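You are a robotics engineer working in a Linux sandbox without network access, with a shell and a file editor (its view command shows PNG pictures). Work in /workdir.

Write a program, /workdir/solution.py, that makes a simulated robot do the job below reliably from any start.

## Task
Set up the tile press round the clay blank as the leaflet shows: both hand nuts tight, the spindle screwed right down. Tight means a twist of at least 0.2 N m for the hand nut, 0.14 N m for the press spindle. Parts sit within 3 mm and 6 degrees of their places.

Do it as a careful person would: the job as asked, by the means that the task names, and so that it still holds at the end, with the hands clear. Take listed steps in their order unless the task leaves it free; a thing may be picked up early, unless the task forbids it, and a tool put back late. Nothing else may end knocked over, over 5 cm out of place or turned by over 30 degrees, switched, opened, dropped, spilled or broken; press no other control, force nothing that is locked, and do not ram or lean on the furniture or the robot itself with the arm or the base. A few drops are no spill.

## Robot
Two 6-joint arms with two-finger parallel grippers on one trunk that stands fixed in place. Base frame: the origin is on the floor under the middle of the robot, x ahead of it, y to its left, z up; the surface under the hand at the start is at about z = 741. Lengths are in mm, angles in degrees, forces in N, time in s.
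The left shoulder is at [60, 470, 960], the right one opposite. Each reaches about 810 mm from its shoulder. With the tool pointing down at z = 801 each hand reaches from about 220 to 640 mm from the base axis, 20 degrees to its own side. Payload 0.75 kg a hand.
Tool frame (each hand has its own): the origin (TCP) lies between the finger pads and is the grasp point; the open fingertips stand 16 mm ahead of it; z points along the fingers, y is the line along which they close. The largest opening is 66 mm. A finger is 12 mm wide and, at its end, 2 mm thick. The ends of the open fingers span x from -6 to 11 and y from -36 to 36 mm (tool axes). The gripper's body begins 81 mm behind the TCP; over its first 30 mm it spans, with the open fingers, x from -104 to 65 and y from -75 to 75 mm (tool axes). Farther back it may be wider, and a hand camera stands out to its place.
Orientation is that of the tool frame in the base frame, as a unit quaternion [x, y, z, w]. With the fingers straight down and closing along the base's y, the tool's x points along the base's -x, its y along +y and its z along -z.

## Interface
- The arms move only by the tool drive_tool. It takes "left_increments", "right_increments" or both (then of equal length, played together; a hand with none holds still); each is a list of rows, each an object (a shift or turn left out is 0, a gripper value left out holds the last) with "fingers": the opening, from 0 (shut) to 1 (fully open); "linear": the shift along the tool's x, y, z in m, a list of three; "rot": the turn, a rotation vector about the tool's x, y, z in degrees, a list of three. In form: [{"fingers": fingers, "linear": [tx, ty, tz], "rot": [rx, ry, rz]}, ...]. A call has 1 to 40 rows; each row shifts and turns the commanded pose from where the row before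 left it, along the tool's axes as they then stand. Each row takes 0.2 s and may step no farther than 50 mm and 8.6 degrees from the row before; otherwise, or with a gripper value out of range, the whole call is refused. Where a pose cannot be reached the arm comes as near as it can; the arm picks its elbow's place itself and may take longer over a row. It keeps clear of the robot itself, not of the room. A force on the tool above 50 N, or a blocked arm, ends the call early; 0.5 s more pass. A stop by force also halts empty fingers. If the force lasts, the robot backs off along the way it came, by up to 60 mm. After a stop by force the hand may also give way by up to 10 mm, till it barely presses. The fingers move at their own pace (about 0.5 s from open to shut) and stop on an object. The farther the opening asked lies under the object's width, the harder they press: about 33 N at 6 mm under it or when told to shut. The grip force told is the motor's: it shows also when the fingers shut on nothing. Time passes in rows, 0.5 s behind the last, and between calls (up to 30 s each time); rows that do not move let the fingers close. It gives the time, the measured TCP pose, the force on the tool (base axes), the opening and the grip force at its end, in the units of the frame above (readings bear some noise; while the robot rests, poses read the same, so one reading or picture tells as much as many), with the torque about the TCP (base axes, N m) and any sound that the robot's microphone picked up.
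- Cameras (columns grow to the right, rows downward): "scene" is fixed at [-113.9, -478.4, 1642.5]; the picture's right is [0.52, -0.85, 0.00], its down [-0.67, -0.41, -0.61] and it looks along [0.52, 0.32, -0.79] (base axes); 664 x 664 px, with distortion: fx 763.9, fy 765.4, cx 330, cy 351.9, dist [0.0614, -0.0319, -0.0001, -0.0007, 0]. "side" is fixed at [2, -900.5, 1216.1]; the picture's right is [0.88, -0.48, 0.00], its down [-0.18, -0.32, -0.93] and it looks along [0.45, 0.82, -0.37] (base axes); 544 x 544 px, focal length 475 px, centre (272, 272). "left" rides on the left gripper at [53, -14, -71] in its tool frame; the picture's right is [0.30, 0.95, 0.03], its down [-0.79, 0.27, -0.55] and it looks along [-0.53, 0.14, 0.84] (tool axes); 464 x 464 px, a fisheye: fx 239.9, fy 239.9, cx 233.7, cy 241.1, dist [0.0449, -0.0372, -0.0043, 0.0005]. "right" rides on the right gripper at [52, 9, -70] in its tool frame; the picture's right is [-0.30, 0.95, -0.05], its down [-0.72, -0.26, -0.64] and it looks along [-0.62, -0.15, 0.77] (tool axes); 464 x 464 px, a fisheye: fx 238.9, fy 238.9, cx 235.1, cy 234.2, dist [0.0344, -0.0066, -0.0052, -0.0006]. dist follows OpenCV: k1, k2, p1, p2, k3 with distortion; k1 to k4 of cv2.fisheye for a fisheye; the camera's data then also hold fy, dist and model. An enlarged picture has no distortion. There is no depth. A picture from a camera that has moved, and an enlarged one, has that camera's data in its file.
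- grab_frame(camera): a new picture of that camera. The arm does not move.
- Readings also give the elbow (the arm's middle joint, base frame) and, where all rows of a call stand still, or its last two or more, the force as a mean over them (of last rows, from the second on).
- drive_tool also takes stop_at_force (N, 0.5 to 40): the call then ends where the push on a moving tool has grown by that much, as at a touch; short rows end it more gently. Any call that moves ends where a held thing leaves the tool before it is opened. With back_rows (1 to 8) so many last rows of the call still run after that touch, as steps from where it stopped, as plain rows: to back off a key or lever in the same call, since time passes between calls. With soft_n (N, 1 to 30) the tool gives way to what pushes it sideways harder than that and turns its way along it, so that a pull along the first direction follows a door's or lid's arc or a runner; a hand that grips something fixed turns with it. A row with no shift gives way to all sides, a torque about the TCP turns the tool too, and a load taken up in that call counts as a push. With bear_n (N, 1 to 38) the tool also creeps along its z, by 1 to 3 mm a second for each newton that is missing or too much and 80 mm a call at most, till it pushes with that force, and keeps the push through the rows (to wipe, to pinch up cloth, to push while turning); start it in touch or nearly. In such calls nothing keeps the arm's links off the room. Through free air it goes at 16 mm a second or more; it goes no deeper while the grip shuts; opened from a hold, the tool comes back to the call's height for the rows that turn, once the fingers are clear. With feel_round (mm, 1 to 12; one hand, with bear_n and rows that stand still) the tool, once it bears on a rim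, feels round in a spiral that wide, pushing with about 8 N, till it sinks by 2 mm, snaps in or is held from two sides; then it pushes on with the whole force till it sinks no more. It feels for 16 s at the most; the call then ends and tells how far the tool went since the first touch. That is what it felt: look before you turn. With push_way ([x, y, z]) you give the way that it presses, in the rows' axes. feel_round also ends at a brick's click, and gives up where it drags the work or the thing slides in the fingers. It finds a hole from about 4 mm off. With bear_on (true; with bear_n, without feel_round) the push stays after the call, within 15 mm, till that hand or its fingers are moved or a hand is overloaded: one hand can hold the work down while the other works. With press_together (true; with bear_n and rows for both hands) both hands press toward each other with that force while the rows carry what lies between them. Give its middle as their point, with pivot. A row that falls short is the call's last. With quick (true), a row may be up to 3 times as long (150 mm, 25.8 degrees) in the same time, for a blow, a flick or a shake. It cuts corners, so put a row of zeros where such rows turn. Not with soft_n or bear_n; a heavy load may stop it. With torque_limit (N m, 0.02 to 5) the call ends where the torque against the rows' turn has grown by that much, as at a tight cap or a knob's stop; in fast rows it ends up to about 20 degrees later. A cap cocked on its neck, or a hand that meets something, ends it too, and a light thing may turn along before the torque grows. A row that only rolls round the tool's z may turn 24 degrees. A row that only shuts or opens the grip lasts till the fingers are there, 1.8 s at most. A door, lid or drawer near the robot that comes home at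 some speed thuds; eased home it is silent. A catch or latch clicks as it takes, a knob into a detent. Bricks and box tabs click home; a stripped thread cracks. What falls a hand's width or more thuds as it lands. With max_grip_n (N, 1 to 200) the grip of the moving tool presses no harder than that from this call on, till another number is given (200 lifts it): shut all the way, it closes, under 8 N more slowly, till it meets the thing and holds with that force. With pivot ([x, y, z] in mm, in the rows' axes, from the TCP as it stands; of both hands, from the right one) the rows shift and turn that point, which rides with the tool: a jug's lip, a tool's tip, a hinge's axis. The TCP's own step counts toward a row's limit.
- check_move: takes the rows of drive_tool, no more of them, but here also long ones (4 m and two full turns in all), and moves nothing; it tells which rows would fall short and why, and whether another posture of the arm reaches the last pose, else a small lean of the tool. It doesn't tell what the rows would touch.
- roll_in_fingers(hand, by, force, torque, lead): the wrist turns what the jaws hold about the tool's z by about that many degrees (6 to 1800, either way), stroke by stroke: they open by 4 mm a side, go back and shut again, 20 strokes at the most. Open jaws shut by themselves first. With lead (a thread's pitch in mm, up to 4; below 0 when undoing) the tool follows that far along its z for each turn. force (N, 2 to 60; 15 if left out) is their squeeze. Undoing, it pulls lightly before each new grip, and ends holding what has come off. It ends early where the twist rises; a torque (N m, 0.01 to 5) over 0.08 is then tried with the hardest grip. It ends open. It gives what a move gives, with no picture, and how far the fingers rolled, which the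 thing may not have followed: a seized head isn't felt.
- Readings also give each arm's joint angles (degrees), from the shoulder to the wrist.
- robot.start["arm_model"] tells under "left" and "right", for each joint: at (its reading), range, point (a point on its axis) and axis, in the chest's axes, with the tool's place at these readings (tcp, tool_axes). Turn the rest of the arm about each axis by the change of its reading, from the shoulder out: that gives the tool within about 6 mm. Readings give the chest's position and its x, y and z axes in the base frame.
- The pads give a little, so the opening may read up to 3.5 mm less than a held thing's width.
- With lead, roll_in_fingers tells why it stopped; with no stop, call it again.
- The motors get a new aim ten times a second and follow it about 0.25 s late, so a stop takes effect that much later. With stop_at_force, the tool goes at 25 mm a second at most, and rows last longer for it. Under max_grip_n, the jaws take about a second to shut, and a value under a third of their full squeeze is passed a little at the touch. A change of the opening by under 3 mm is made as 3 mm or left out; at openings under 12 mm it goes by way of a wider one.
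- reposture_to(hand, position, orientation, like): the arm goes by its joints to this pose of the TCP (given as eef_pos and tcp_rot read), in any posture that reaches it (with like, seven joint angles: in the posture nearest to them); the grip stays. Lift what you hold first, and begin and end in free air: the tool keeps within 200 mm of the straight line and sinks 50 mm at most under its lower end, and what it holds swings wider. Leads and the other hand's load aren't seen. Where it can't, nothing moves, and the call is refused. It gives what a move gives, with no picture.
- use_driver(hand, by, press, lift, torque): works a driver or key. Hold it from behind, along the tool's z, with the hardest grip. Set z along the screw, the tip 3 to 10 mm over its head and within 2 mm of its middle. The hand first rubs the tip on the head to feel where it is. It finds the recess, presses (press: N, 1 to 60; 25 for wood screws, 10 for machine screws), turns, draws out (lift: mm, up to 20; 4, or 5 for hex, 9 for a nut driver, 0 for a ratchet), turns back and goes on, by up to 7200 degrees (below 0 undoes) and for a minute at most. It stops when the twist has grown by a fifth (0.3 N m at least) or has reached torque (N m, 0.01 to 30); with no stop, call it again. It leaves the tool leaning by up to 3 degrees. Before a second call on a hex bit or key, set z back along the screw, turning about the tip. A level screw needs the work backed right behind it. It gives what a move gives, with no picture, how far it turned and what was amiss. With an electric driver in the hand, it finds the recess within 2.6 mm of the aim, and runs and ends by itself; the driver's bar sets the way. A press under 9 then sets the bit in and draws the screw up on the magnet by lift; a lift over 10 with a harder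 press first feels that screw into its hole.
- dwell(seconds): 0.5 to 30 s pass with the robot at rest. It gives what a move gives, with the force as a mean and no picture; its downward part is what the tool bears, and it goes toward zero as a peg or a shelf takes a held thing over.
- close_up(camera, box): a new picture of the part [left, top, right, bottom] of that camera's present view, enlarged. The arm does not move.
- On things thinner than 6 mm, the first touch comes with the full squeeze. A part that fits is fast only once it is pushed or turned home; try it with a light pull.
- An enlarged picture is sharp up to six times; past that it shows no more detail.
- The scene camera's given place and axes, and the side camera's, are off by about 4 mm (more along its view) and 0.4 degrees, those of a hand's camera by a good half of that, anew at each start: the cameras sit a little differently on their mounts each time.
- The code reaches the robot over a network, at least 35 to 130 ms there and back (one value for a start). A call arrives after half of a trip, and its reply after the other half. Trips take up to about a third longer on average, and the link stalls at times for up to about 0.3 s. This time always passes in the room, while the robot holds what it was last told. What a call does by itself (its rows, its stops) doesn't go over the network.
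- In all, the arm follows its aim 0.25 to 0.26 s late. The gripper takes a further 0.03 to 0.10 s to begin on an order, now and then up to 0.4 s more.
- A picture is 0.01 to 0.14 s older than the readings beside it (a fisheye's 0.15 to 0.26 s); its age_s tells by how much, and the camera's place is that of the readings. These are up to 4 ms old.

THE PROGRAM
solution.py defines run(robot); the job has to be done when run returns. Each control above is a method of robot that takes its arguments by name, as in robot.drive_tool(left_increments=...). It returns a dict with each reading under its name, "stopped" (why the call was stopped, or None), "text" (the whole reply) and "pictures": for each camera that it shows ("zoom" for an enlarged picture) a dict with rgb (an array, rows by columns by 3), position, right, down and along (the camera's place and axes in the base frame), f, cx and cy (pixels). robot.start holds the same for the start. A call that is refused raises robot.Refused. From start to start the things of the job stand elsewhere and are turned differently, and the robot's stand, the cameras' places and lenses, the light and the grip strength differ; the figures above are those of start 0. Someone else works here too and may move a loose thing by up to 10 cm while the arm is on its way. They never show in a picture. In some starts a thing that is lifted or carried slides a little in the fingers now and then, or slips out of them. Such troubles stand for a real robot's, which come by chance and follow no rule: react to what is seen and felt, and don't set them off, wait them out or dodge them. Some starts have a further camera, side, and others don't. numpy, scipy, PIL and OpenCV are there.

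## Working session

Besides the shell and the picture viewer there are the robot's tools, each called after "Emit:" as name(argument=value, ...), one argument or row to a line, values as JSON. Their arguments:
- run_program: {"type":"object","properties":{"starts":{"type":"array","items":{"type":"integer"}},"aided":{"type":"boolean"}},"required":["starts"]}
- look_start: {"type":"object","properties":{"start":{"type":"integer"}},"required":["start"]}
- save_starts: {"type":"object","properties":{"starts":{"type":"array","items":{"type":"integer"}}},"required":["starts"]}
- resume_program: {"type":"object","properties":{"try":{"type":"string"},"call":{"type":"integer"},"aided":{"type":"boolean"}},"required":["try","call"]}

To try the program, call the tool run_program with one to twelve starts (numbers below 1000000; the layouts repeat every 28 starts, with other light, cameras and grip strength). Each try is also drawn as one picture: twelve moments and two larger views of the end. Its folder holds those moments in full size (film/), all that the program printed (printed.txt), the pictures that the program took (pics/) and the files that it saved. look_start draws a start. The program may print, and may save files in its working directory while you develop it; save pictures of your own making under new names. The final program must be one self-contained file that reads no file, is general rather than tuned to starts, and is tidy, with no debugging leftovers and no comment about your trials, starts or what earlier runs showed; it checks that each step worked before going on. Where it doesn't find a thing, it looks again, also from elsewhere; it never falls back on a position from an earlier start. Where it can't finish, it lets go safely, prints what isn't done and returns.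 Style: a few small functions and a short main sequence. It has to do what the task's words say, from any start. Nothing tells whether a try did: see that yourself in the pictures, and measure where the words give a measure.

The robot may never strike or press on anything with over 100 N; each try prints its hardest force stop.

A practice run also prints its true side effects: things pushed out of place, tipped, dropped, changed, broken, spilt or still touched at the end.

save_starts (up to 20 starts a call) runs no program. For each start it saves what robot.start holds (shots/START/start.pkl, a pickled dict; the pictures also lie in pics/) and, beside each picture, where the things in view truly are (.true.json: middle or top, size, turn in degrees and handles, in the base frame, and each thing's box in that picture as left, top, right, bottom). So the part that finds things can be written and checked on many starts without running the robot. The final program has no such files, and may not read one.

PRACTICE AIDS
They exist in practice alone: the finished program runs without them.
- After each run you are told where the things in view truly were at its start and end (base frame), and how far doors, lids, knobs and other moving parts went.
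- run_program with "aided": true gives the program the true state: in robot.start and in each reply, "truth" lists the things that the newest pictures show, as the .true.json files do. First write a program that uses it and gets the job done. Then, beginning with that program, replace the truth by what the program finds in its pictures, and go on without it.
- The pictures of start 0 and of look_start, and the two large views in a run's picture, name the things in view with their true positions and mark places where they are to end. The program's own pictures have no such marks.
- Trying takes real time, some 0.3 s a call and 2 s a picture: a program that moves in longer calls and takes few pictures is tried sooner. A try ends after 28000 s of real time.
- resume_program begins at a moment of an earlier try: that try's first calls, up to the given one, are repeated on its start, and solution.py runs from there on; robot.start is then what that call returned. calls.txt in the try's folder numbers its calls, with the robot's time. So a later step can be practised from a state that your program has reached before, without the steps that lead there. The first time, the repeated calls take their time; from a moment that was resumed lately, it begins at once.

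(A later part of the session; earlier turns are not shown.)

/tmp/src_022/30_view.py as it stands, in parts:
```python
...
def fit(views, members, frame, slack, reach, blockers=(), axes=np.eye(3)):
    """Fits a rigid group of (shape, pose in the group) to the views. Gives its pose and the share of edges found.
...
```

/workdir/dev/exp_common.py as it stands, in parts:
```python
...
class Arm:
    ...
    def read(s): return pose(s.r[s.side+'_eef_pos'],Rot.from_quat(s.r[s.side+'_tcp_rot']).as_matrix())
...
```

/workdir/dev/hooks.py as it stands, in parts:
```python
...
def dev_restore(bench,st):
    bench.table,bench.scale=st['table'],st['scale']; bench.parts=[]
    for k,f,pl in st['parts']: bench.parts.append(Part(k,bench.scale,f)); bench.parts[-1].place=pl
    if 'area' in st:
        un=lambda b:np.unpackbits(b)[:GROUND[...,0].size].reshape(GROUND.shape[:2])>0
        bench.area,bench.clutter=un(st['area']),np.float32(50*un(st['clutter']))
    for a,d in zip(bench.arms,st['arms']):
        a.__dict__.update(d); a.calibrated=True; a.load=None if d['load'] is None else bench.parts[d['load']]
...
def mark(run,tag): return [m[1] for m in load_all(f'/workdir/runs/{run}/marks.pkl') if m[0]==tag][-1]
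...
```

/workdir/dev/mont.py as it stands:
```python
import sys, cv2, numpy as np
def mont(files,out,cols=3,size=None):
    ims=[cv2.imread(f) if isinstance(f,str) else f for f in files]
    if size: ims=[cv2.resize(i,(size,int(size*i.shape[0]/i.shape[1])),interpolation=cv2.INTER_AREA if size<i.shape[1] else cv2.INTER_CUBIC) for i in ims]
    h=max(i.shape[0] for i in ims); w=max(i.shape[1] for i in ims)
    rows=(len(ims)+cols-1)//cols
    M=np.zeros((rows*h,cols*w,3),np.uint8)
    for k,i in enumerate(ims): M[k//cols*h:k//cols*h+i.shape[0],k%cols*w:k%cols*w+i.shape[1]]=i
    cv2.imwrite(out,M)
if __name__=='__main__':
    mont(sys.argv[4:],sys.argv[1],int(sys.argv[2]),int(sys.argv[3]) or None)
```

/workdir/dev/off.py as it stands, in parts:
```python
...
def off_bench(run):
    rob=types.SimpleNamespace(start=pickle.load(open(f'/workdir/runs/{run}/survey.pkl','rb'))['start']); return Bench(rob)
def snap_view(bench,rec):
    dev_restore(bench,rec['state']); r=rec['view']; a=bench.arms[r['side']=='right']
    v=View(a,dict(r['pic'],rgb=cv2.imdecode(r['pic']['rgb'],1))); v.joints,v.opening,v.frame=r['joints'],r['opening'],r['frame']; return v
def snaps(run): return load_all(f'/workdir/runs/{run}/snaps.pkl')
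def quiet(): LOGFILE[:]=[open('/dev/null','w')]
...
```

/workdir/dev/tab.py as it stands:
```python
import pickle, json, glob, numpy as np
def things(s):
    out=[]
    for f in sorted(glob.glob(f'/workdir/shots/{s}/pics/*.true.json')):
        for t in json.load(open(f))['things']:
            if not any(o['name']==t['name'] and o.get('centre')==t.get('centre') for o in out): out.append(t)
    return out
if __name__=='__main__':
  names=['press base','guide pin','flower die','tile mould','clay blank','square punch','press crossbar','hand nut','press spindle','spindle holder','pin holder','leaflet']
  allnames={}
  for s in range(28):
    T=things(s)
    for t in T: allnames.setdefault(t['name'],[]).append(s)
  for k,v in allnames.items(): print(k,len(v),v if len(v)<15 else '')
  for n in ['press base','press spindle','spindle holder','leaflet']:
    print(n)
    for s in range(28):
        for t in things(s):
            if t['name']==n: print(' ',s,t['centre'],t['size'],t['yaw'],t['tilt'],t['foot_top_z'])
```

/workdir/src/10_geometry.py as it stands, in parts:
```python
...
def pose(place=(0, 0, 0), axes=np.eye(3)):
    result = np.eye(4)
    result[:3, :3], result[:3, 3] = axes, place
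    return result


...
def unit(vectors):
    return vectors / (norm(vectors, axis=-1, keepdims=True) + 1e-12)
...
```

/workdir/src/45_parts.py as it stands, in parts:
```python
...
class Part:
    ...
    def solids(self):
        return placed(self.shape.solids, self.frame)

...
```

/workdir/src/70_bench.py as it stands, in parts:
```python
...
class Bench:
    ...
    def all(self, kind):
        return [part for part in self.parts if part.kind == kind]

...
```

View /tmp/m.png

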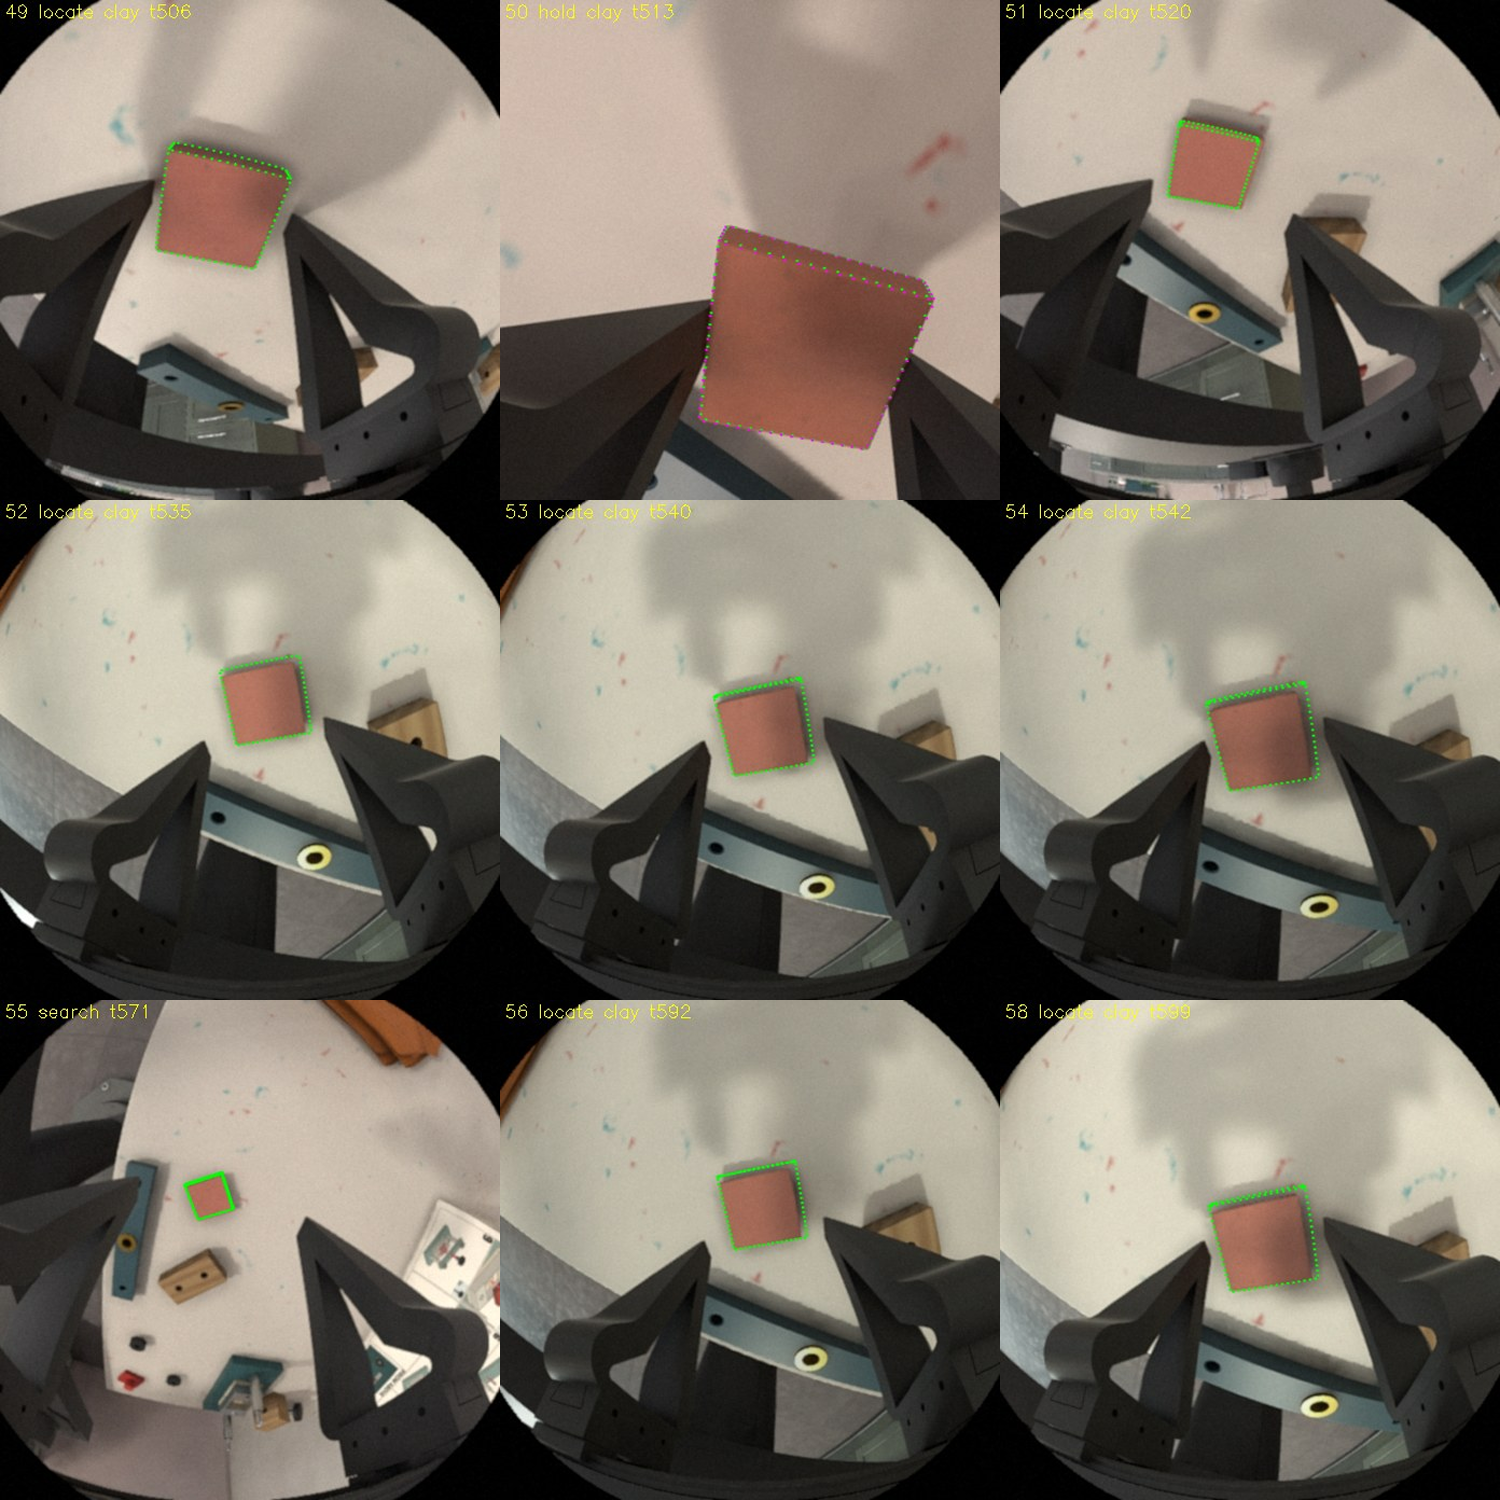

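```bash
cd /workdir && cat src/30_view.py src/70_bench.py
```

```text
# ---------------------------------------------------------------- pictures

def camera_pose(picture):
    axes = np.array([picture["right"], picture["down"], picture["along"]]).T
    return pose(picture["position"], Rotation.from_matrix(axes).as_matrix())


class View:
    """A picture from a hand's camera, with the state of the arm that took it."""

    def __init__(self, arm, picture):
        self.arm, self.joints, self.opening = arm, arm.joints(), float(arm.value("opening"))
        self.frame = arm.tool() @ arm.mount
        self.rgb, self.size = picture["rgb"], len(picture["rgb"])
        self.focal = np.array([picture["f"], picture.get("fy", picture["f"])])
        self.centre = np.array([picture["cx"], picture["cy"]])
        self.fisheye = picture["dist"] if picture.get("model") == "fisheye" else None
        self.slopes = {}

    @property
    def eye(self):
        return self.frame[:3, 3]

    @property
    def tool(self):
        return self.frame @ inv(self.arm.mount)

    def fingers(self):
        return [s for side in JAWS for s in placed(JAWS[side], self.tool @ shift(y=side * self.opening / 2))]

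    def project(self, points):
        local = (np.atleast_2d(points) - self.eye) @ self.frame[:3, :3]
        gain = 1 / np.maximum(local[..., 2], 1e-3)
        if self.fisheye is not None:
            off = np.hypot(local[..., 0], local[..., 1]) + 1e-9
            angle = np.arctan2(off, local[..., 2])
            gain = angle * np.polyval([*self.fisheye[::-1], 1], np.minimum(angle, 1.2) ** 2) / off
        return local[..., :2] * gain[..., None] * self.focal + self.centre - 0.5

    def contains(self, pixels, border=3):
        inside = np.all((pixels > border) & (pixels < self.size - 1 - border), -1)
        return inside if self.fisheye is None else inside & (norm(pixels - self.centre, axis=-1) < 0.52 * self.size)

    def pixels_per_mm(self, point):
        return self.focal[0] / norm(point - self.eye)

    def open_area(self):
        """The pixels that the fingers leave free."""
        mask = np.ones((self.size, self.size), np.uint8)
        for piece in self.arm.hand(self.opening)[:4]:
            points = apply(self.tool, np.linspace(piece[:, None], piece, 7).reshape(-1, 3))
            cv2.fillConvexPoly(mask, cv2.convexHull(np.clip(self.project(points), -9999, 9999).astype(np.int32)), 0)
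        return cv2.erode(mask, np.ones((11, 11)))

    def colours(self, grid):
        """The colours at a grid of points, and which of them are in sight."""
        pixels = self.project(grid).astype(np.float32)
        seen = self.contains(pixels) & (cv2.remap(self.open_area(), pixels, None, cv2.INTER_NEAREST) > 0)
        return cv2.remap(self.rgb, pixels, None, cv2.INTER_CUBIC), seen & (pixels[..., 1] < 0.8 * self.size)

    def slope(self, blur):
        """Colour gradients along columns and rows, in units of the picture's grain."""
        if blur not in self.slopes:
            image = np.log(cv2.GaussianBlur(self.rgb.astype(np.float32), (0, 0), blur) + 40)
            pair = [cv2.Sobel(image, cv2.CV_32F, *way) / 8 for way in ((1, 0), (0, 1))]
            grain = 1.5 * np.median(norm(pair[0][::3, ::3], axis=2)) + 0.004 / blur
            self.slopes[blur] = [part / grain for part in pair]
        return self.slopes[blur]

    def contrast(self, pixels, normals, blur):
        """Edge strength across the normals at rows of pixels."""
        grid = pixels.astype(np.float32)
        across, down = (cv2.remap(part, grid, None, cv2.INTER_LINEAR) for part in self.slope(blur))
        a, b = normals[:, :1, None].astype(np.float32), normals[:, 1:, None].astype(np.float32)
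        crossing, along = norm(across * a + down * b, axis=2), norm(down * a - across * b, axis=2)
        return np.maximum(crossing - 1.2 * along, 0)

    def outline(self, shape, frame, blockers):
        """Visible edge points of a shape: places, pixels, normals in the picture and weights."""
        points, ways, weights = shape.visible(frame, self.eye, [*blockers, *self.fingers()])
        pixels = self.project(points)
        normals = unit(self.project(points + 0.2 * ways) - pixels)[:, ::-1] * [1, -1]
        keep = self.contains(pixels)
        return points[keep], pixels[keep], normals[keep], weights[keep]


def edge_offsets(view, pixels, normals, reach):
    """For each outline point the way to the likeliest edge along its normal, and that edge's clearness."""
    blur = 1.0 if reach < 8 else 1.6
    steps = np.arange(-np.ceil(reach) - 1, np.ceil(reach) + 2)
    profile = view.contrast(pixels[:, None] + steps[:, None] * normals[:, None], normals, blur)
    before, middle, after = profile[:, :-2], profile[:, 1:-1], profile[:, 2:]
    clear = np.where((middle >= before) & (middle > after), middle ** 2 / (middle ** 2 + 6), 0)
    best = np.arange(len(pixels)), np.argmax(clear * np.exp(-1.5 * (steps[1:-1] / reach) ** 2), 1)
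    peak = 0.5 * (after - before)[best] / np.maximum((2 * middle - before - after)[best], 1e-6)
    return steps[1:-1][best[1]] + np.clip(peak, -0.5, 0.5), clear[best]


def edge_equations(view, shape, frame, blockers, pivot, reach):
    """Normal equations for the nudge about the pivot that lays the shape on the picture's edges."""
    points, pixels, normals, weights = view.outline(shape, frame, blockers)
    if len(points) < 8:
        return np.zeros((6, 6)), np.zeros(6), np.zeros(2)
    offsets, clear = edge_offsets(view, pixels, normals, reach)
    rates = np.stack([((view.project(points + 0.1 * way) - pixels) * normals).sum(1) * 10 for way in (X, Y, Z)], 1)
    rates = np.c_[rates, np.radians(np.cross(points - pivot, rates))]
    trust = weights * clear / (1 + (offsets / (0.35 * reach)) ** 2) ** 2
    weighted = rates.T * trust / (0.5 * reach) ** 2
    return weighted @ rates, weighted @ offsets, np.array([(weights * clear * (abs(offsets) < 2)).sum(), weights.sum()])


def fit(views, members, frame, slack, reach, blockers=(), axes=np.eye(3)):
    """Fits a rigid group of (shape, pose in the group) to the views. Gives its pose and the share of edges found.
    Slack tells how far it may shift along and turn about the axes, reach how far off its edges are sought."""
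    basis = np.kron(np.eye(2), axes)
    start, stiffness = frame, basis / np.square(slack, dtype=float) @ basis.T
    widest = np.clip(reach * views[0].pixels_per_mm(frame[:3, 3]), 4, 40)
    for band in np.r_[np.geomspace(widest, 3, 2 + int(1.5 * np.log(widest))), 3]:
        solids = [placed(shape.solids, frame @ local) for shape, local in members]
        terms = [edge_equations(view, shape, frame @ local, sum(solids[:i] + solids[i + 1:], list(blockers)),
                                frame[:3, 3], band) for view in views for i, (shape, local) in enumerate(members)]
        matrix, vector, (found, total) = (sum(term) for term in zip(*terms))
        frame = nudged(frame, np.linalg.solve(matrix + stiffness, vector + stiffness @ gap(start, frame)))
    return frame, found / (total + 10)


def best_of(fits, lead):
    """The first of these fits, unless another one's score leads by so much."""
    best = max(fits, key=lambda found: found[1])
    return best if best[1] > fits[0][1] + lead else fits[0]


def edges_met(view, shape, frame, shifts, blockers):
    """For each shift of the shape, the share of its outline that lies on edges of the picture."""
    points, _, normals, weights = (values[::len(values) // 120 + 1] for values in view.outline(shape, frame, blockers))
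    if len(points) < 8:
        return np.zeros(len(shifts))
    contrast = view.contrast(view.project(points[:, None] + shifts), normals, 1.6)
    return weights @ (contrast ** 2 / (contrast ** 2 + 20)) / (weights.sum() + 10)


def slide(views, shape, frames, shifts, blockers=()):
    """Of these poses, each tried with all these shifts, the one at which the shape meets the most edges."""
    scores = np.array([sum(edges_met(view, shape, frame, shifts, blockers) for view in views) for frame in frames])
    k, i = np.unravel_index(scores.argmax(), scores.shape)
    return pose(shifts[i]) @ frames[k]


# ---------------------------------------------------------------- the workbench

# Where the left hand looks from: place, turn about the upright, lean about x and y. The right hand mirrors it.
LOOKOUTS = [(330, 300, 990, 0, 0, 0), (520, 320, 990, 40, 0, -12), (500, 200, 960, -150, 0, 0), (520, 40, 980, -70, -18, -18),
            (400, 90, 940, -90, 0, 0), (300, 40, 980, 30, -15, 12), (400, 200, 930, 100, 10, -18)]
LOOSE = ["base", "crossbar", "punch", "mould", "pin holder", "clay", "spindle holder", "die", "nut", "nut", "spindle"]
SURE = 0.38
STAND_FRONT, STAND_TOP = 180, 835


def lookouts(arm, twist=0):
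    for x, y, z, yaw, roll, pitch in LOOKOUTS:
        yield pose((x, y * arm.sign, z), turn((roll * arm.sign, pitch, 0))) @ spin(yaw * arm.sign + twist) @ DOWN


def around(points, margin):
    return (points[::5, None] + box(*[(-margin, margin)] * 2, [0])).reshape(-1, 3)


def members_of(group):
    """The shapes of a group of parts, each with its pose from the leading one."""
    return [(part.shape, inv(group[0].frame) @ part.frame) for part in group]


class Bench:
    """All that is known of the table and the things on it."""

    def __init__(self, robot):
        self.robot, self.arms = robot, [Arm(robot, side) for side in ("left", "right")]
        self.parts, self.table, self.scale, self.chance = [], NOMINAL_TABLE, 0.96, np.random.default_rng(0)
        self.area, self.clutter = np.ones(GROUND.shape[:2], bool), np.full(GROUND.shape[:2], 135, np.float32)

    def all(self, kind):
        return [part for part in self.parts if part.kind == kind]

    @property
    def base(self):
        return self.parts[0]

    def stand(self, margin):
        """A map of how high the robot's own stand rises over the table."""
        return np.float32((STAND_TOP + margin - self.table) * (GROUND[..., 0] < STAND_FRONT + margin))

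    def heights(self, skip=(), below=np.inf):
        """A map of how high things stand over the table."""
        result = np.maximum(self.clutter, self.stand(0))
        for part in self.parts:
            for piece in part.shape.pieces if part not in skip else []:
                corners = apply(part.frame, piece)
                height = np.float32(corners[:, 2].max() - self.table)
                result = np.maximum(result, footprint(corners) * height * (height < below))
        return result

    def solids(self, skip=()):
        return [solid for part in self.parts if part not in skip for solid in part.solids]

    def travel(self, arm, goal):
        """Takes the hand and its load up, across over all that is in the way, and down to the goal."""
        other = self.arms[arm is self.arms[0]]
        if norm(gap(goal, arm.rest_pose())) > 1 and norm(gap(other.rest_pose(), other.tool())[:3]) > 40:
            self.travel(other, other.rest_pose())
        points = arm.hand_points(float(arm.value("opening")))
        if arm.load:
            points = np.r_[points, apply(arm.hold, arm.load.shape.points)]
        start, goal = arm.tool(), arm.within_reach(goal)
        route, heights = arm.route(start, goal), grown(self.heights([arm.load]), 24) + self.table + 20
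        levels = np.array([f[2, 3] + (heights[cells(apply(f, points))] - apply(f, points)[:, 2]).max() for f in route])
        levels[[0, -1]] = np.maximum(levels[[0, -1]], (start[2, 3], goal[2, 3]))
        steps = np.maximum(abs(np.subtract.outer(*[np.arange(len(route))] * 2)) - 1, 0)
        levels = (levels - 16 * steps).max(1)
        levels = np.minimum(np.maximum.accumulate(levels), np.maximum.accumulate(levels[::-1])[::-1])
        route = [shift(z=z - frame[2, 3]) @ frame for z, frame in zip(levels, route)]
        arm.go(straight(start, route[0], 22) + route[1:] + straight(route[-1], goal, 18))

    def tour(self, twist=0):
        """Pictures of the whole table from both hands."""
        views = []
        for arm in self.arms:
            for frame in lookouts(arm, twist):
                if arm.leeway(frame) > 0:
                    self.travel(arm, frame)
                    views.append(arm.look())
                    arm.calibrated = arm.calibrated or calibrate_camera(arm.look(apply(arm.tool(), FINGERTIPS)))
        DEBUG.get("tour", lambda v: None)(views)  #DEV
        return views

    def survey(self):
        """Calibrates the arms and finds all things, with further tours till all are found."""
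        views = []
        for twist, least in ((0, SURE), (60, 0.85 * SURE), (-60, 0.65 * SURE)):
            views += self.tour(twist)
            self.table = calibrate_arms(self.arms, views)
            top = top_view(views, self.table)
            self.area = table_area(top)
            for _ in range(3):
                self.scale, self.table = measure_scale(self.find_all(LOOSE[:2], views, 0), views)
            found = self.find_all(LOOSE, views, least)
            if sum(part.kind != "spindle holder" for part in found) == len(LOOSE) - 1:
                return self.take_stock(found, top)
        raise Trouble("not all parts of the press were found")

    def find_all(self, kinds, views, least):
        """Those of these things that the views show."""
        found, area = [], grown(self.area, 4)
        for kind in kinds:
            part = Part(kind, self.scale)
            sightings = [detect(part, rest, views, self.table, area, found) for rest in part.likely_rests()]
            part.frame, score = best_of(sightings, 0.08)
            log("found", kind, score)  #DEV
            found += [part] * bool(score > least)
        return found

    def take_stock(self, found, top):
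        """Notes the parts, the pins in their holder, and whatever else lies on the table."""
        self.parts = found
        holder = self.all("pin holder")[0]
        self.parts += [Part("pin", self.scale, holder.frame @ pose(self.scale * place)) for place in PINS_IN_HOLDER]
        strange = self.area & ((abs(top[..., 1:]).max(2) > 0.16) | (top[..., 0] < -1.0))
        for part in self.parts:
            strange &= ~grown(footprint(part.points), 22)
        strange = ~grown(~grown(~grown(~strange, 8), 60), 50)
        self.clutter = np.float32(50 * strange)

    def group(self, part):
        """The parts that are fitted to a picture as one with this one, the leading one first."""
        if part is self.base or part.place is not None:
            return [self.base] + [other for other in self.parts if other.place is not None]
        rack = self.all("pin holder") + [pin for pin in self.all("pin") if "taken from" not in pin.nests]
        return rack if part in rack else [part]

    def locate(self, view, part, reach=12):
        """Brings the pose of a part on the table, and of those that go with it, up to date. Tells how sure it is."""
        group = self.group(part)
        if view.arm.load:
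            view.arm.load.frame = view.tool @ view.arm.hold
        lead, members, blockers = group[0], members_of(group), self.solids(group)
        guesses = [lead.frame] + ([settle_on_table(lead, [view], lead.frame, reach, blockers)[0]] if reach else [])
        slack = (10, 10, 0.6 if view.arm.load else 3, 0.3, 0.3, 10)
        frame, score = best_of([fit([view], members, levelled(guess), slack, 2.5, blockers) for guess in guesses], 0.03)
        score *= 1.5 if lead.kind == "pin" else 1
        log("locate", part.kind, score, gap(frame, lead.frame))  #DEV
        snap("locate " + part.kind, view, (members, frame, blockers))  #DEV
        if score > SURE:
            for other, (_, local) in zip(group, members):
                other.frame = frame @ local
        return score

    def watch_press(self, view, reach=12):
        if self.locate(view, self.base, reach) < 0.75 * SURE:
            raise Trouble("the press is not where it was", self.base)

    def overlook(self, point):
        """Two pictures of the surroundings of a point, from the nearer hand."""
        arm, views = self.arms[bool(point[1] < 0)], []
        way = (point - arm.shoulder)[:2]
        above = pose((*arm.shoulder[:2] + unit(way) * np.clip(norm(way), 300, 570), self.table + 200))
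        arm.grip(WIDE_OPEN)
        for side in (-1, 1):
            self.travel(arm, above @ spin(heading(way) + 40 * side) @ spin(8, Y) @ DOWN @ shift(45))
            views.append(arm.look())
        return views

    def seek(self, part, views, radius, unknown=()):
        """The likeliest pose of a part within this radius of where it was, and how sure it is.
        Unknown are further parts whose poses can't be relied on."""
        others = [other for other in self.parts if other not in [*self.group(part), *unknown]]
        allowed = self.area & disc(part.middle, radius) & np.any([disc(arm.shoulder, 790) for arm in self.arms], 0)
        surface = self.table - grown(-self.heights(self.group(part), 45 if part.kind == "pin" else 65), 2)
        nests = [*part.nests.values(), *(self.base.frame @ berth for berth in part.berths)]
        if part.kind == "pin":
            return self.seek_pin(part, views, nests, others, surface, allowed)
        found = [detect(part, rest, views, self.table, allowed, others) for rest in part.likely_rests()]
        if part is self.base:
            found += [self.weigh(part, views, found[0][0] @ twin) for twin in part.twins]
        elif max(score for _, score in found) < 1.8 * SURE:
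            found += [detect(part, rest, views, self.table, allowed, others, surface) for rest in part.likely_rests()]
        found += [(nest, 0.9 * self.weigh(part, views, nest)[1] * colour_match(part, views, nest)) for nest in nests]
        log("search", part.kind, radius, np.array([(tilt(f), s) for f, s in found]).ravel())  #DEV
        cluttered = grown(self.clutter, 10) > 0
        return best_of([(frame, score * (0.8 if cluttered[cells(frame[:3, 3])] else 1)) for frame, score in found], 0.06)

    def seek_pin(self, pin, views, nests, others, surface, allowed):
        """The likeliest pose of a fallen pin: in a hole, on its end or lying."""
        frame, score = self.weigh(pin, views, standing_pin(pin, views[:2], surface))
        found = [(nest, 1.1 * self.weigh(pin, views, nest)[1]) for nest in nests] + [(frame, 0.85 * score)]
        found = [(frame, score * (not empty_hole(views, frame))) for frame, score in found]
        found += lying_pins(pin, views, others, surface, allowed)
        log("search", pin.kind, len(views), np.array([(tilt(f), s) for f, s in found]).ravel())  #DEV
        return best_of([(frame, score * pin.credit(frame)) for frame, score in found], 0)

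    def weigh(self, part, views, frame):
        """Fits a part and those that go with it to the views, close to this pose."""
        near, blockers = facing(views, frame[:3, 3]), self.solids(self.group(part))
        return fit(near, members_of(self.group(part)), frame, (2, 2, 2, 0.5, 0.5, 10), 3, blockers) if near else (frame, 0.0)

    def note(self, lead, frame):
        """Notes the new pose of a part, and with it those of its group."""
        alike = [frame @ twin for twin in lead.twins] if tilt(frame) < 6 else [frame]
        change = min(alike, key=lambda found: norm(gap(found, lead.frame)[3:])) @ inv(lead.frame)
        for part in self.group(lead):
            part.frame = change @ part.frame
            self.clutter *= ~grown(footprint(part.points), 30)

    def check_neighbours(self, lead, views):
        """Finds the other things again that have been moved, as far as the views show. Gives those that remain in doubt."""
        doubtful = []
        for other in dict.fromkeys(self.group(part)[0] for part in self.parts):
            unmoved = self.weigh(other, views, other.frame)[1]
            if other is not lead and 0 < unmoved < SURE and min(norm((view.eye - other.middle)[:2]) for view in views) < 280:
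                frame, score = self.seek(other, views, 110, self.group(lead))
                log("neighbour", other.kind, unmoved, score, gap(frame, other.frame))  #DEV
                if score > max(1.2 * SURE, unmoved + 0.2):
                    self.note(other, frame)
                elif other is not self.base:
                    doubtful.append(other)
        return doubtful

    def check_spot(self, part, frame):
        """Looks whether all is as it was round the pose that a part is to be moved to."""
        views, before = self.overlook(frame[:3, 3]), grown(self.heights() > 0, 6)
        DEBUG.get("searched", lambda *a: None)(self, part, views)  #DEV
        self.check_neighbours(part, views)
        if self.heights()[~before].any():
            raise Trouble(f"something has been moved where the {part.kind} is to go")

    def search(self, part):
        """Finds a part again that is not where it was thought to be: first nearby, then on the whole table."""
        lead, views = self.group(part)[0], self.overlook(part.middle)
        DEBUG.get("searched", lambda *a: None)(self, part, views)  #DEV
        for view in views:
            if part.berths and norm((view.eye - self.base.middle)[:2]) < 200:
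                self.locate(view, self.base)
        frame, score = self.seek(lead, views, 170, self.check_neighbours(lead, views))
        if score < 1.3 * SURE:
            views += self.tour()
            DEBUG.get("searched", lambda *a: None)(self, part, views)  #DEV
            frame, score = best_of([(frame, score), self.seek(lead, views, 2000, self.check_neighbours(lead, views))], 0.08)
        if score < 0.8 * SURE:
            raise Lost(f"the {part.kind} is not to be found lying so that it can be used")
        snap("search", views[0], (lead.alone, frame, []))  #DEV
        self.note(lead, frame)
        if frame is lead.nests.get("taken from"):
            del lead.nests["taken from"]
```

```bash
cd /workdir && cat src/50_calibrate.py; cat dev/t_one.py dev/off.py dev/hooks.py
```

```text
# ---------------------------------------------------------------- calibration

NOMINAL_TABLE = 741.0
FINGERTIPS = box((0, 10), (-40, 40), (-10, 20))
FINGER_EDGES = [((-0.43, -0.16, 16.07), (-22.46, 5.91, -46.05)), ((-0.43, -0.16, 16.07), (9.23, 0, 16.67)),
                ((9.23, 0, 16.67), (23.57, 8.07, -58.96)), ((8.94, 1.78, 16.76), (15.84, 15.89, -16.5))]


class OpenFingers:
    """The edges of the open fingers, to be fitted like a shape."""

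    def __init__(self, opening):
        self.solids = []
        self.edges = np.vstack([edge_samples(*((np.array(ends) + Y * opening / 2) * [1, side, 1]), Z, Z)
                                for ends in FINGER_EDGES for side in (1, -1)])

    def visible(self, frame, eye, blockers):
        return apply(frame, self.edges[:, :3]), self.edges[:, 3:6] @ frame[:3, :3].T, self.edges[:, 13]


def calibrate_camera(view):
    """Finds where the camera truly sits on its hand, from the fingers in its picture."""
    fingers, shifts = OpenFingers(view.opening), box(np.arange(-7, 7.1, 0.7), np.arange(-7, 7.1, 0.7), range(-10, 11))
    rough = slide([view], fingers, [view.tool], shifts @ view.tool[:3, :3].T)
    found, score = fit([view], [(fingers, np.eye(4))], rough, [2, 2, 2, 0.02, 0.02, 0.02], 1.5)
    if score > 0.4:
        view.arm.bracket = pose(gap(inv(found) @ view.frame, view.arm.mount)[:3]) @ view.arm.bracket
    return score > 0.4


def ground_grid(low, high, step, z):
    xs, ys = np.meshgrid(np.arange(low[0], high[0], step), np.arange(low[1], high[1], step), indexing="ij")
    return np.stack([xs, ys, np.full(xs.shape, float(z))], -1)


def landmarks(view):
    """Distinct spots on the table: where they seem to lie, their rays in the camera's axes and their looks."""
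    low = np.maximum(view.eye[:2] - 380, (180, -520))
    grid = ground_grid(low, np.minimum(view.eye[:2] + 380, (900, 700)), 1, NOMINAL_TABLE + 8)
    rgb, seen = view.colours(grid)
    grey = np.log(rgb.mean(2, dtype=np.float32) + 20)
    grey = np.clip(150 + 190 * np.arcsinh(4 * (grey - cv2.blur(grey, (71, 71)))) / 3, 0, 255).astype(np.uint8)
    seen = cv2.erode((seen & (unit(view.eye - grid)[..., 2] > 0.6)).astype(np.uint8), np.ones((13, 13)))
    spots, looks = cv2.SIFT_create(1200, contrastThreshold=0.025).detectAndCompute(grey, seen)
    places = at_height(np.reshape([spot.pt[::-1] for spot in spots], (-1, 2)) + low - 0.25, grid[0, 0, 2])
    return places, unit(places - view.eye) @ view.frame[:3, :3], np.array([spot.angle for spot in spots]), looks


def shared_rays(first, second):
    """The rays of the landmarks that two views share."""
    (places, rays, angles, looks), (other_places, other_rays, other_angles, other_looks) = first, second
    if min(len(places), len(other_places)) < 8:
        return np.zeros((0, 6))
    unlike = cdist(looks, other_looks)
    unlike[(cdist(places, other_places) > 120) | (np.cos(np.radians(angles[:, None] - other_angles)) < 0.9)] = 999
    ranked = np.sort(unlike, 1)
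    mine = np.flatnonzero((ranked[:, 0] < 0.85 * ranked[:, 1]) & (ranked[:, 0] < 330))
    theirs = unlike.argmin(1)[mine]
    if len(mine) < 8:
        return np.zeros((0, 6))
    agree = cv2.estimateAffine2D(places[mine, :2], other_places[theirs, :2], ransacReprojThreshold=7)[1].ravel() > 0
    return np.c_[rays[mine], other_rays[theirs]][agree & (agree.sum() >= 7)]


def ray_meetings(frames, pairs, rays):
    """By how much each pair of rays misses, and where they come nearest."""
    eyes = frames[pairs, :3, 3]
    a, b = (np.einsum("nij,nj->ni", frames[pairs[:, k], :3, :3], rays[:, 3 * k:3 * k + 3]) for k in (0, 1))
    normal, baseline = np.cross(a, b), eyes[:, 1] - eyes[:, 0]
    depth = (np.cross(baseline, b) * normal).sum(1) / (normal ** 2).sum(1)
    return (baseline * unit(normal)).sum(1), eyes[:, 0] + a * depth[:, None]


def calibrate_arms(arms, views):
    """Trims the joints' offsets till the views agree. Gives the table's rough height."""
    for view in views:
        view.frame = view.arm.tool(view.joints) @ view.arm.mount
    marks = [landmarks(view) for view in views]
    shared = {(i, j): shared_rays(marks[i], marks[j]) for i in range(len(views)) for j in range(i)
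              if norm(views[i].eye - views[j].eye) > 40}
    pairs, rays = np.array([pair for pair in shared for _ in shared[pair]]), np.vstack(list(shared.values()))
    if len(rays) < 60:
        raise Trouble("the cameras show too little to calibrate the arms by")

    def frames(trims):
        for arm, trim in zip(arms, trims.reshape(2, -1)):
            arm.trim = trim
        return np.array([view.arm.tool(view.joints) @ view.arm.mount for view in views])

    trims, stiffness = np.zeros(24), np.diag(1 / np.tile([2] * 6 + [2] * 3 + [0.25] * 3, 2) ** 2)
    for scale in (20, 10, 6, 4, 2, 1.5, 1, 1, 1):
        miss, places = ray_meetings(frames(trims), pairs, rays)
        rates = np.array([ray_meetings(frames(trims + step), pairs, rays)[0] - miss for step in np.eye(24) / 1e3]) * 1e3
        weighted = rates * 0.25 / (scale ** 2 + miss ** 2)
        trims = trims - np.linalg.solve(weighted @ rates.T + stiffness, weighted @ miss + stiffness @ trims)
    for view, frame in zip(views, frames(trims)):
        view.frame = frame
    DEBUG.update(miss=miss, pairs=pairs)  #DEV
    levels = NOMINAL_TABLE + np.arange(-16, 16.1, 0.5)
    return levels[np.exp(-((places[abs(miss) < 1.5, 2:] - levels) / 2.5) ** 2).sum(0).argmax()]
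exec(open('/workdir/dev/off.py').read())
# t_one.py run:t ... replays the first search at or after t and draws it
NAMES={'die':'flower die','mould':'tile mould','clay':'clay blank','punch':'square punch','crossbar':'press crossbar','nut':'hand nut','spindle':'press spindle','pin':'guide pin','base':'press base'}
ims=[]
for a in sys.argv[1:]:
    run,t=a.split(':'); S=load_all(f'/workdir/runs/{run}/searches.pkl'); k=[i for i,q in enumerate(S) if q['state']['t']>=float(t)][0]; del S
    b,p,views,truth=search_case(run,k); kind=p.kind; p.lifted=True
    if kind!='base':
        st=[s for s in STEPS if s[0]==kind][b.all(kind).index(p)]
        p.nests={'seat':b.base.frame@pose(b.scale*np.array([st[1],0,st[2]]))}
    if kind=='pin':
        p.nests['taken from']=b.all('pin holder')[0].frame@pose(b.scale*PINS_IN_HOLDER[b.all('pin').index(p)])
        p.nests['post']=b.base.frame@pose(b.scale*np.array([st[1],0,st[3]]))@spin(36*np.sign(st[1]),Y)
    print('==',a,kind,len(views),[(t['centre'],t.get('yaw'),t.get('tilt')) for t in truth or [] if t['name']==NAMES[kind]])
    t=time.time(); f,sc=b.seek(p,views,170 if len(views)<3 else 2000,b.check_neighbours(p,views))
    print('     ->',apply(f,p.shape.middle).round(),round(heading(f[:3,0])),round(tilt(f)),round(sc,2),f'{time.time()-t:.0f}s')
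    for v in views[:2]: ims.append(draw(v,p.alone,f)[100:800,100:800])
mont(ims,'/tmp/m.png',4,400)
import sys,glob,pickle,time,types,os
sys.path.insert(0,'/workdir/dev')
from mont import mont
from tab import things
for f in sorted(glob.glob('/workdir/src/*.py')): exec(compile(open(f).read(),f,'exec'))
np.set_printoptions(suppress=True,precision=2,linewidth=200)
SV=[1,4,5,7,9,14,18,26]
def load_survey(s,path=None):
    d=pickle.load(open(path or f'/workdir/runs/010_start{s}/survey.pkl','rb'))
    rob=types.SimpleNamespace(start=d['start']); arms={k:Arm(rob,k) for k in('left','right')}; views=[]
    for r in d['views']:
        a=arms[r['side']]; v=View(a,r['pic']); v.joints,v.opening=r['joints'],r['opening']; v.frame=a.tool(v.joints)@a.mount; views.append(v)
    return list(arms.values()),views,d['start']
def draw(view,members,frame,img=None,col=(0,255,0),k=2,blockers=()):
    if img is None: img=cv2.resize(view.rgb[...,::-1],None,fx=k,fy=k,interpolation=cv2.INTER_CUBIC)
    for sh,loc in members:
        _,px,_,_=view.outline(sh,frame@loc,blockers)
        for p in px: cv2.circle(img,tuple(int(v) for v in ((p+.5)*k-.5)*16),14,col,-1,cv2.LINE_AA,4)
    return img
def calibrated(s,path=None):
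    arms,views,st=load_survey(s,path); c=f'/tmp/cal_{(path or str(s)).replace("/","_")}.pkl'
    wide=[v for v in views if v.fisheye is not None]
    if not os.path.exists(c):
        for a in arms: calibrate_camera([v for v in views if v.arm is a and v.fisheye is None][0])
        for v in wide: v.frame=v.arm.tool(v.joints)@v.arm.mount
        tz=calibrate_arms(arms,wide); pickle.dump(([(a.trim,a.bracket) for a in arms],tz,np.median(abs(DEBUG['miss']))),open(c,'wb'))
    cal,tz,DEBUG['med']=pickle.load(open(c,'rb'))
    for a,(t,b) in zip(arms,cal): a.trim,a.bracket=t,b
    for v in wide: v.frame=v.arm.tool(v.joints)@v.arm.mount
    return arms,wide,st,tz
ALLSV=sorted(glob.glob('/workdir/runs/*/survey.pkl'))
def startof(p): return int(p.split('start')[1].split('/')[0])
exec(open('/workdir/dev/hooks.py').read())
def show_trace(run,t0,t1):
    T=load_all(f'/workdir/runs/{run}/trace.pkl'); f=lambda v:' '.join(f'{x:5.2f}' for x in v)
    for a,b in zip(T,T[1:]):
        if t0<=b['t']<=t1: print(f"{b['t']:.0f}",[w for w in b['who'] if w not in('follow','line')][-1][:6].ljust(6),b['rows'],'dcmd',f((b['cmd']-a['cmd'])[:5]),'| lag',f((b['read']-b['cmd'])[:5]),'| dtip',' '.join(f'{x:4.1f}' for x in b['tip']-a['tip']))
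def off_bench(run):
    rob=types.SimpleNamespace(start=pickle.load(open(f'/workdir/runs/{run}/survey.pkl','rb'))['start']); return Bench(rob)
def snap_view(bench,rec):
    dev_restore(bench,rec['state']); r=rec['view']; a=bench.arms[r['side']=='right']
    v=View(a,dict(r['pic'],rgb=cv2.imdecode(r['pic']['rgb'],1))); v.joints,v.opening,v.frame=r['joints'],r['opening'],r['frame']; return v
def snaps(run): return load_all(f'/workdir/runs/{run}/snaps.pkl')
def quiet(): LOGFILE[:]=[open('/dev/null','w')]
def search_case(run,k):
    r=load_all(f'/workdir/runs/{run}/searches.pkl')[k]; b=off_bench(run); dev_restore(b,r['state']); views=[]
    for q in r['views']:
        v=View(b.arms[q['side']=='right'],q['pic']); v.joints,v.opening,v.frame=q['joints'],q['opening'],q['frame']; views.append(v)
    return b,b.parts[r['part']],views,r['truth']
def survey_views(run):
    b=off_bench(run); dev_restore(b,mark(run,'survey')); views=[]
    for r in pickle.load(open(f'/workdir/runs/{run}/survey.pkl','rb'))['views']:
        a=b.arms[r['side']=='right']; v=View(a,r['pic']); v.joints,v.opening=r['joints'],r['opening']; v.frame=a.tool(v.joints)@a.mount; views.append(v)
    return b,views

import pickle, traceback, time, os
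def dev_begin(bench):
    robot=bench.robot
    LOGFILE.append(open('log.txt','w')); DEBUG['t']=lambda:max(a.reply['t'] for a in bench.arms); n=[0]; saved=[]
    def rec(v): return dict(side=v.arm.side,joints=v.joints,opening=v.opening,frame=v.frame,pic=dict(rgb=v.rgb,f=v.focal[0],fy=v.focal[1],cx=v.centre[0],cy=v.centre[1],model=None if v.fisheye is None else 'fisheye',dist=v.fisheye))
    def tour(views):
        saved.extend(rec(v) for v in views); pickle.dump(dict(start=robot.start,views=saved,brackets=[a.bracket for a in bench.arms]),open('survey.pkl','wb'))
    def snap_(tag,view,*groups):
        img=view.rgb[...,::-1].copy()
        for (members,frame,blockers),col in zip(groups,((0,255,0),(255,0,255))):
            for k,(sh,loc) in enumerate(members):
                b=list(blockers)+[s for j,(s2,l2) in enumerate(members) if j!=k for s in placed(s2.solids,frame@l2)]
                for p in view.outline(sh,frame@loc,b)[1]: cv2.circle(img,tuple(int(v) for v in p*16),10,col,-1,cv2.LINE_AA,4)
        n[0]+=1; cv2.putText(img,f"{n[0]} {tag} t{int(DEBUG['t']())}",(4,16),0,.55,(0,255,255),1)
        cv2.imwrite(f's{n[0]:03d}.jpg',img,[cv2.IMWRITE_JPEG_QUALITY,88]); log('   snap',n[0])
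        r=rec(view); r['pic']['rgb']=cv2.imencode('.jpg',view.rgb,[cv2.IMWRITE_JPEG_QUALITY,97])[1]
        with open('snaps.pkl','ab') as f: pickle.dump(dict(n=n[0],tag=tag,view=r,state=dev_state(bench)),f)
    def trace(a,rows):
        with open('trace.pkl','ab') as f: pickle.dump(dict(t=a.reply['t'],side=a.side,cmd=a.joints(a.aim),read=a.joints(),angles=a.value('joint angles'),force=a.value('ft_force'),rows=len(rows),who=[fr.name for fr in traceback.extract_stack()[-6:-2]],tip=apply(a.tool(),TIP[:3,3])),f)
    def searched(b,part,views):
        with open('searches.pkl','ab') as f: pickle.dump(dict(part=b.parts.index(part),state=dev_state(b)|dict(area=np.packbits(b.area),clutter=np.packbits(b.clutter>0)),views=[rec(v) for v in views],truth=robot.grab_frame(camera=views[0].arm.side).get('truth') if DEBUG.get('search_truth') else None),f)
    DEBUG.update(searched=searched,tour=tour,snap=snap_,trace=trace)
def dev_state(bench):
    return dict(t=DEBUG['t'](),table=bench.table,scale=bench.scale,parts=[(p.kind,p.frame,p.place) for p in bench.parts],arms=[{k:getattr(a,k) for k in('trim','bracket','ways','aim','hold')}|{'load':bench.parts.index(a.load) if a.load else None} for a in bench.arms])
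def dev_mark(bench,tag):
    log('MARK',tag)
    with open('marks.pkl','ab') as f: pickle.dump((tag,dev_state(bench)|dict(area=np.packbits(bench.area),clutter=np.packbits(bench.clutter>0))),f)
def dev_restore(bench,st):
    bench.table,bench.scale=st['table'],st['scale']; bench.parts=[]
    for k,f,pl in st['parts']: bench.parts.append(Part(k,bench.scale,f)); bench.parts[-1].place=pl
    if 'area' in st:
        un=lambda b:np.unpackbits(b)[:GROUND[...,0].size].reshape(GROUND.shape[:2])>0
        bench.area,bench.clutter=un(st['area']),np.float32(50*un(st['clutter']))
    for a,d in zip(bench.arms,st['arms']):
        a.__dict__.update(d); a.calibrated=True; a.load=None if d['load'] is None else bench.parts[d['load']]
def dev_truth(bench,arm,*names):
    if 'truth' not in bench.robot.start or not DEBUG.get('aided',1): return
    r=bench.robot.grab_frame(camera=arm.side)
    for t in r.get('truth',[]):
        if any(n in t['name'] and 'holder' not in t['name'] for n in names): log('   TRUTH',t['name'],t['centre'],t.get('yaw'),t.get('tilt'),t.get('foot_top_z'),{k:v for k,v in t.items() if k not in('name','centre','yaw','tilt','foot_top_z','size','box')})
def load_all(path):
    out=[]
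    with open(path,'rb') as f:
        try:
            while True: out.append(pickle.load(f))
        except EOFError: return out
def dev_resume(robot,survey,*states):
    now=robot.start; robot.start=pickle.load(open(f'/workdir/runs/{survey}/survey.pkl','rb'))['start']
    bench=Bench(robot); dev_begin(bench); pickle.dump(dict(start=robot.start,views=[]),open('survey.pkl','wb'))
    for a in bench.arms: a.reply=now
    for st in states: dev_restore(bench,st)
    return bench
def said(arm): return ' / '.join(l for l in arm.reply['text'].split('\n') if not l.startswith(('left_','right_','chest','t:')) and 'joints allow' not in l).replace('; the commanded pose is now the measured one','').replace('since the first touch','').replace('it sank and bears again, or is held from two sides','SANK').replace('stopped in row','row')
DEBUG['said']=said; DEBUG['truth']=dev_truth
def mark(run,tag): return [m[1] for m in load_all(f'/workdir/runs/{run}/marks.pkl') if m[0]==tag][-1]
DEBUG['mark']=dev_mark; DEBUG['begin']=dev_begin
```

```bash
cd /workdir && grep -n "def settle_on_table" -A16 src/60_detect.py; cat > /tmp/t183.py <<'E'
exec(open('/workdir/dev/off.py').read()); quiet()
run='048_start183'; b=off_bench(run); dev_restore(b,mark(run,'survey')); ims=[]
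print(b.table,[a.trim.round(2) for a in b.arms])
for rec in snaps(run):
    if rec['n'] in (47,49,51,52,53,54,56,58):
        v=snap_view(b,rec); p=b.all('clay')[0]; out=[]
        ray=unit(p.middle-v.eye); ray/=-ray[2]
        for d in (-6,0,3,6,9,12,15):
            f,s=fit([v],p.alone,pose(ray*d)@p.frame,(10,10,3,.3,.3,10),2.5,b.solids([p]))
            out.append(f'{d}:{s:.2f}/{f[2,3]-b.table:.1f}')
        print(rec['n'],*out)
E
python /tmp/t183.py; grep -i -A14 "truly" runs/048_start183/*.txt | head -5
```

```text
99:def settle_on_table(part, views, frame, reach, blockers=()):
100-    """The pose of a part that lies on the table within reach of this pose, and the share of its edges found."""
101-    centre, steps = pose(apply(frame, part.shape.middle)), np.linspace(-reach, reach, 19)
102-    turned = [centre @ spin(k * 120 / np.ptp(part.shape.points)) @ inv(centre) @ frame for k in range(-2, 3)]
103-    frame = slide(views, part.shape, turned, box(steps, steps, [0]), blockers)
104-    return fit(views, part.alone, frame, FLAT_SLACK, 3, blockers)
105-
106-
107-def table_area(top):
108-    """Where the table is: within the long straight edges at which the darker floor ends."""
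109-    area, slope = np.ones(GROUND.shape[:2], bool), np.stack(np.gradient(cv2.blur(top[..., 0], (3, 3))), -1)
110-    bright = np.clip(2 * top[..., 0] + 2.2, 0, 1)
111-    for inward in (0, 90):
112-        rises = []
113-        for angle in np.arange(inward - 20, inward + 20, 0.5):
114-            normal = turn(Z * angle)[:, 0]
115-            depth = np.int32((GROUND @ normal + 1200) / CELL)
720.6792020419321 [array([ 0.87,  1.98, -0.06, -2.78, -1.  ,  0.25,  0.02, -1.79,  0.06, -0.06, -0.1 ,  0.  ]), array([-0.81,  3.09, -1.25,  2.3 , -0.5 , -0.02, -0.02,  1.79, -0.06,  0.18, -0.35, -0.  ])]
47 -6:0.44/7.3 0:0.34/4.0 3:0.33/-1.2 6:0.32/-4.3 9:0.29/-6.7 12:0.40/-9.8 15:0.39/-12.9
49 -6:0.50/11.4 0:0.76/6.6 3:0.76/6.5 6:0.76/6.4 9:0.41/0.1 12:0.11/-4.9 15:0.11/-8.5
51 -6:0.17/4.8 0:0.31/-1.0 3:0.31/-1.5 6:0.27/-4.7 9:0.35/-8.7 12:0.35/-11.4 15:0.35/-14.9
52 -6:0.17/3.8 0:0.18/0.9 3:0.10/-3.0 6:0.09/-7.1 9:0.10/-9.9 12:0.09/-13.0 15:0.18/-14.8
53 -6:0.40/4.4 0:0.50/1.2 3:0.49/-1.8 6:0.48/-4.1 9:0.70/-8.1 12:0.72/-9.4 15:0.73/-9.7
54 -6:0.43/2.4 0:0.54/0.3 3:0.51/-0.9 6:0.49/-1.7 9:0.39/-5.0 12:0.47/-7.7 15:0.68/-9.7
56 -6:0.43/6.1 0:0.39/2.5 3:0.38/-0.2 6:0.62/-7.8 9:0.69/-9.1 12:0.71/-9.6 15:0.71/-10.3
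58 -6:0.48/2.0 0:0.51/-0.1 3:0.49/-1.8 6:0.47/-3.5 9:0.45/-4.7 12:0.71/-9.5 15:0.72/-10.0
```

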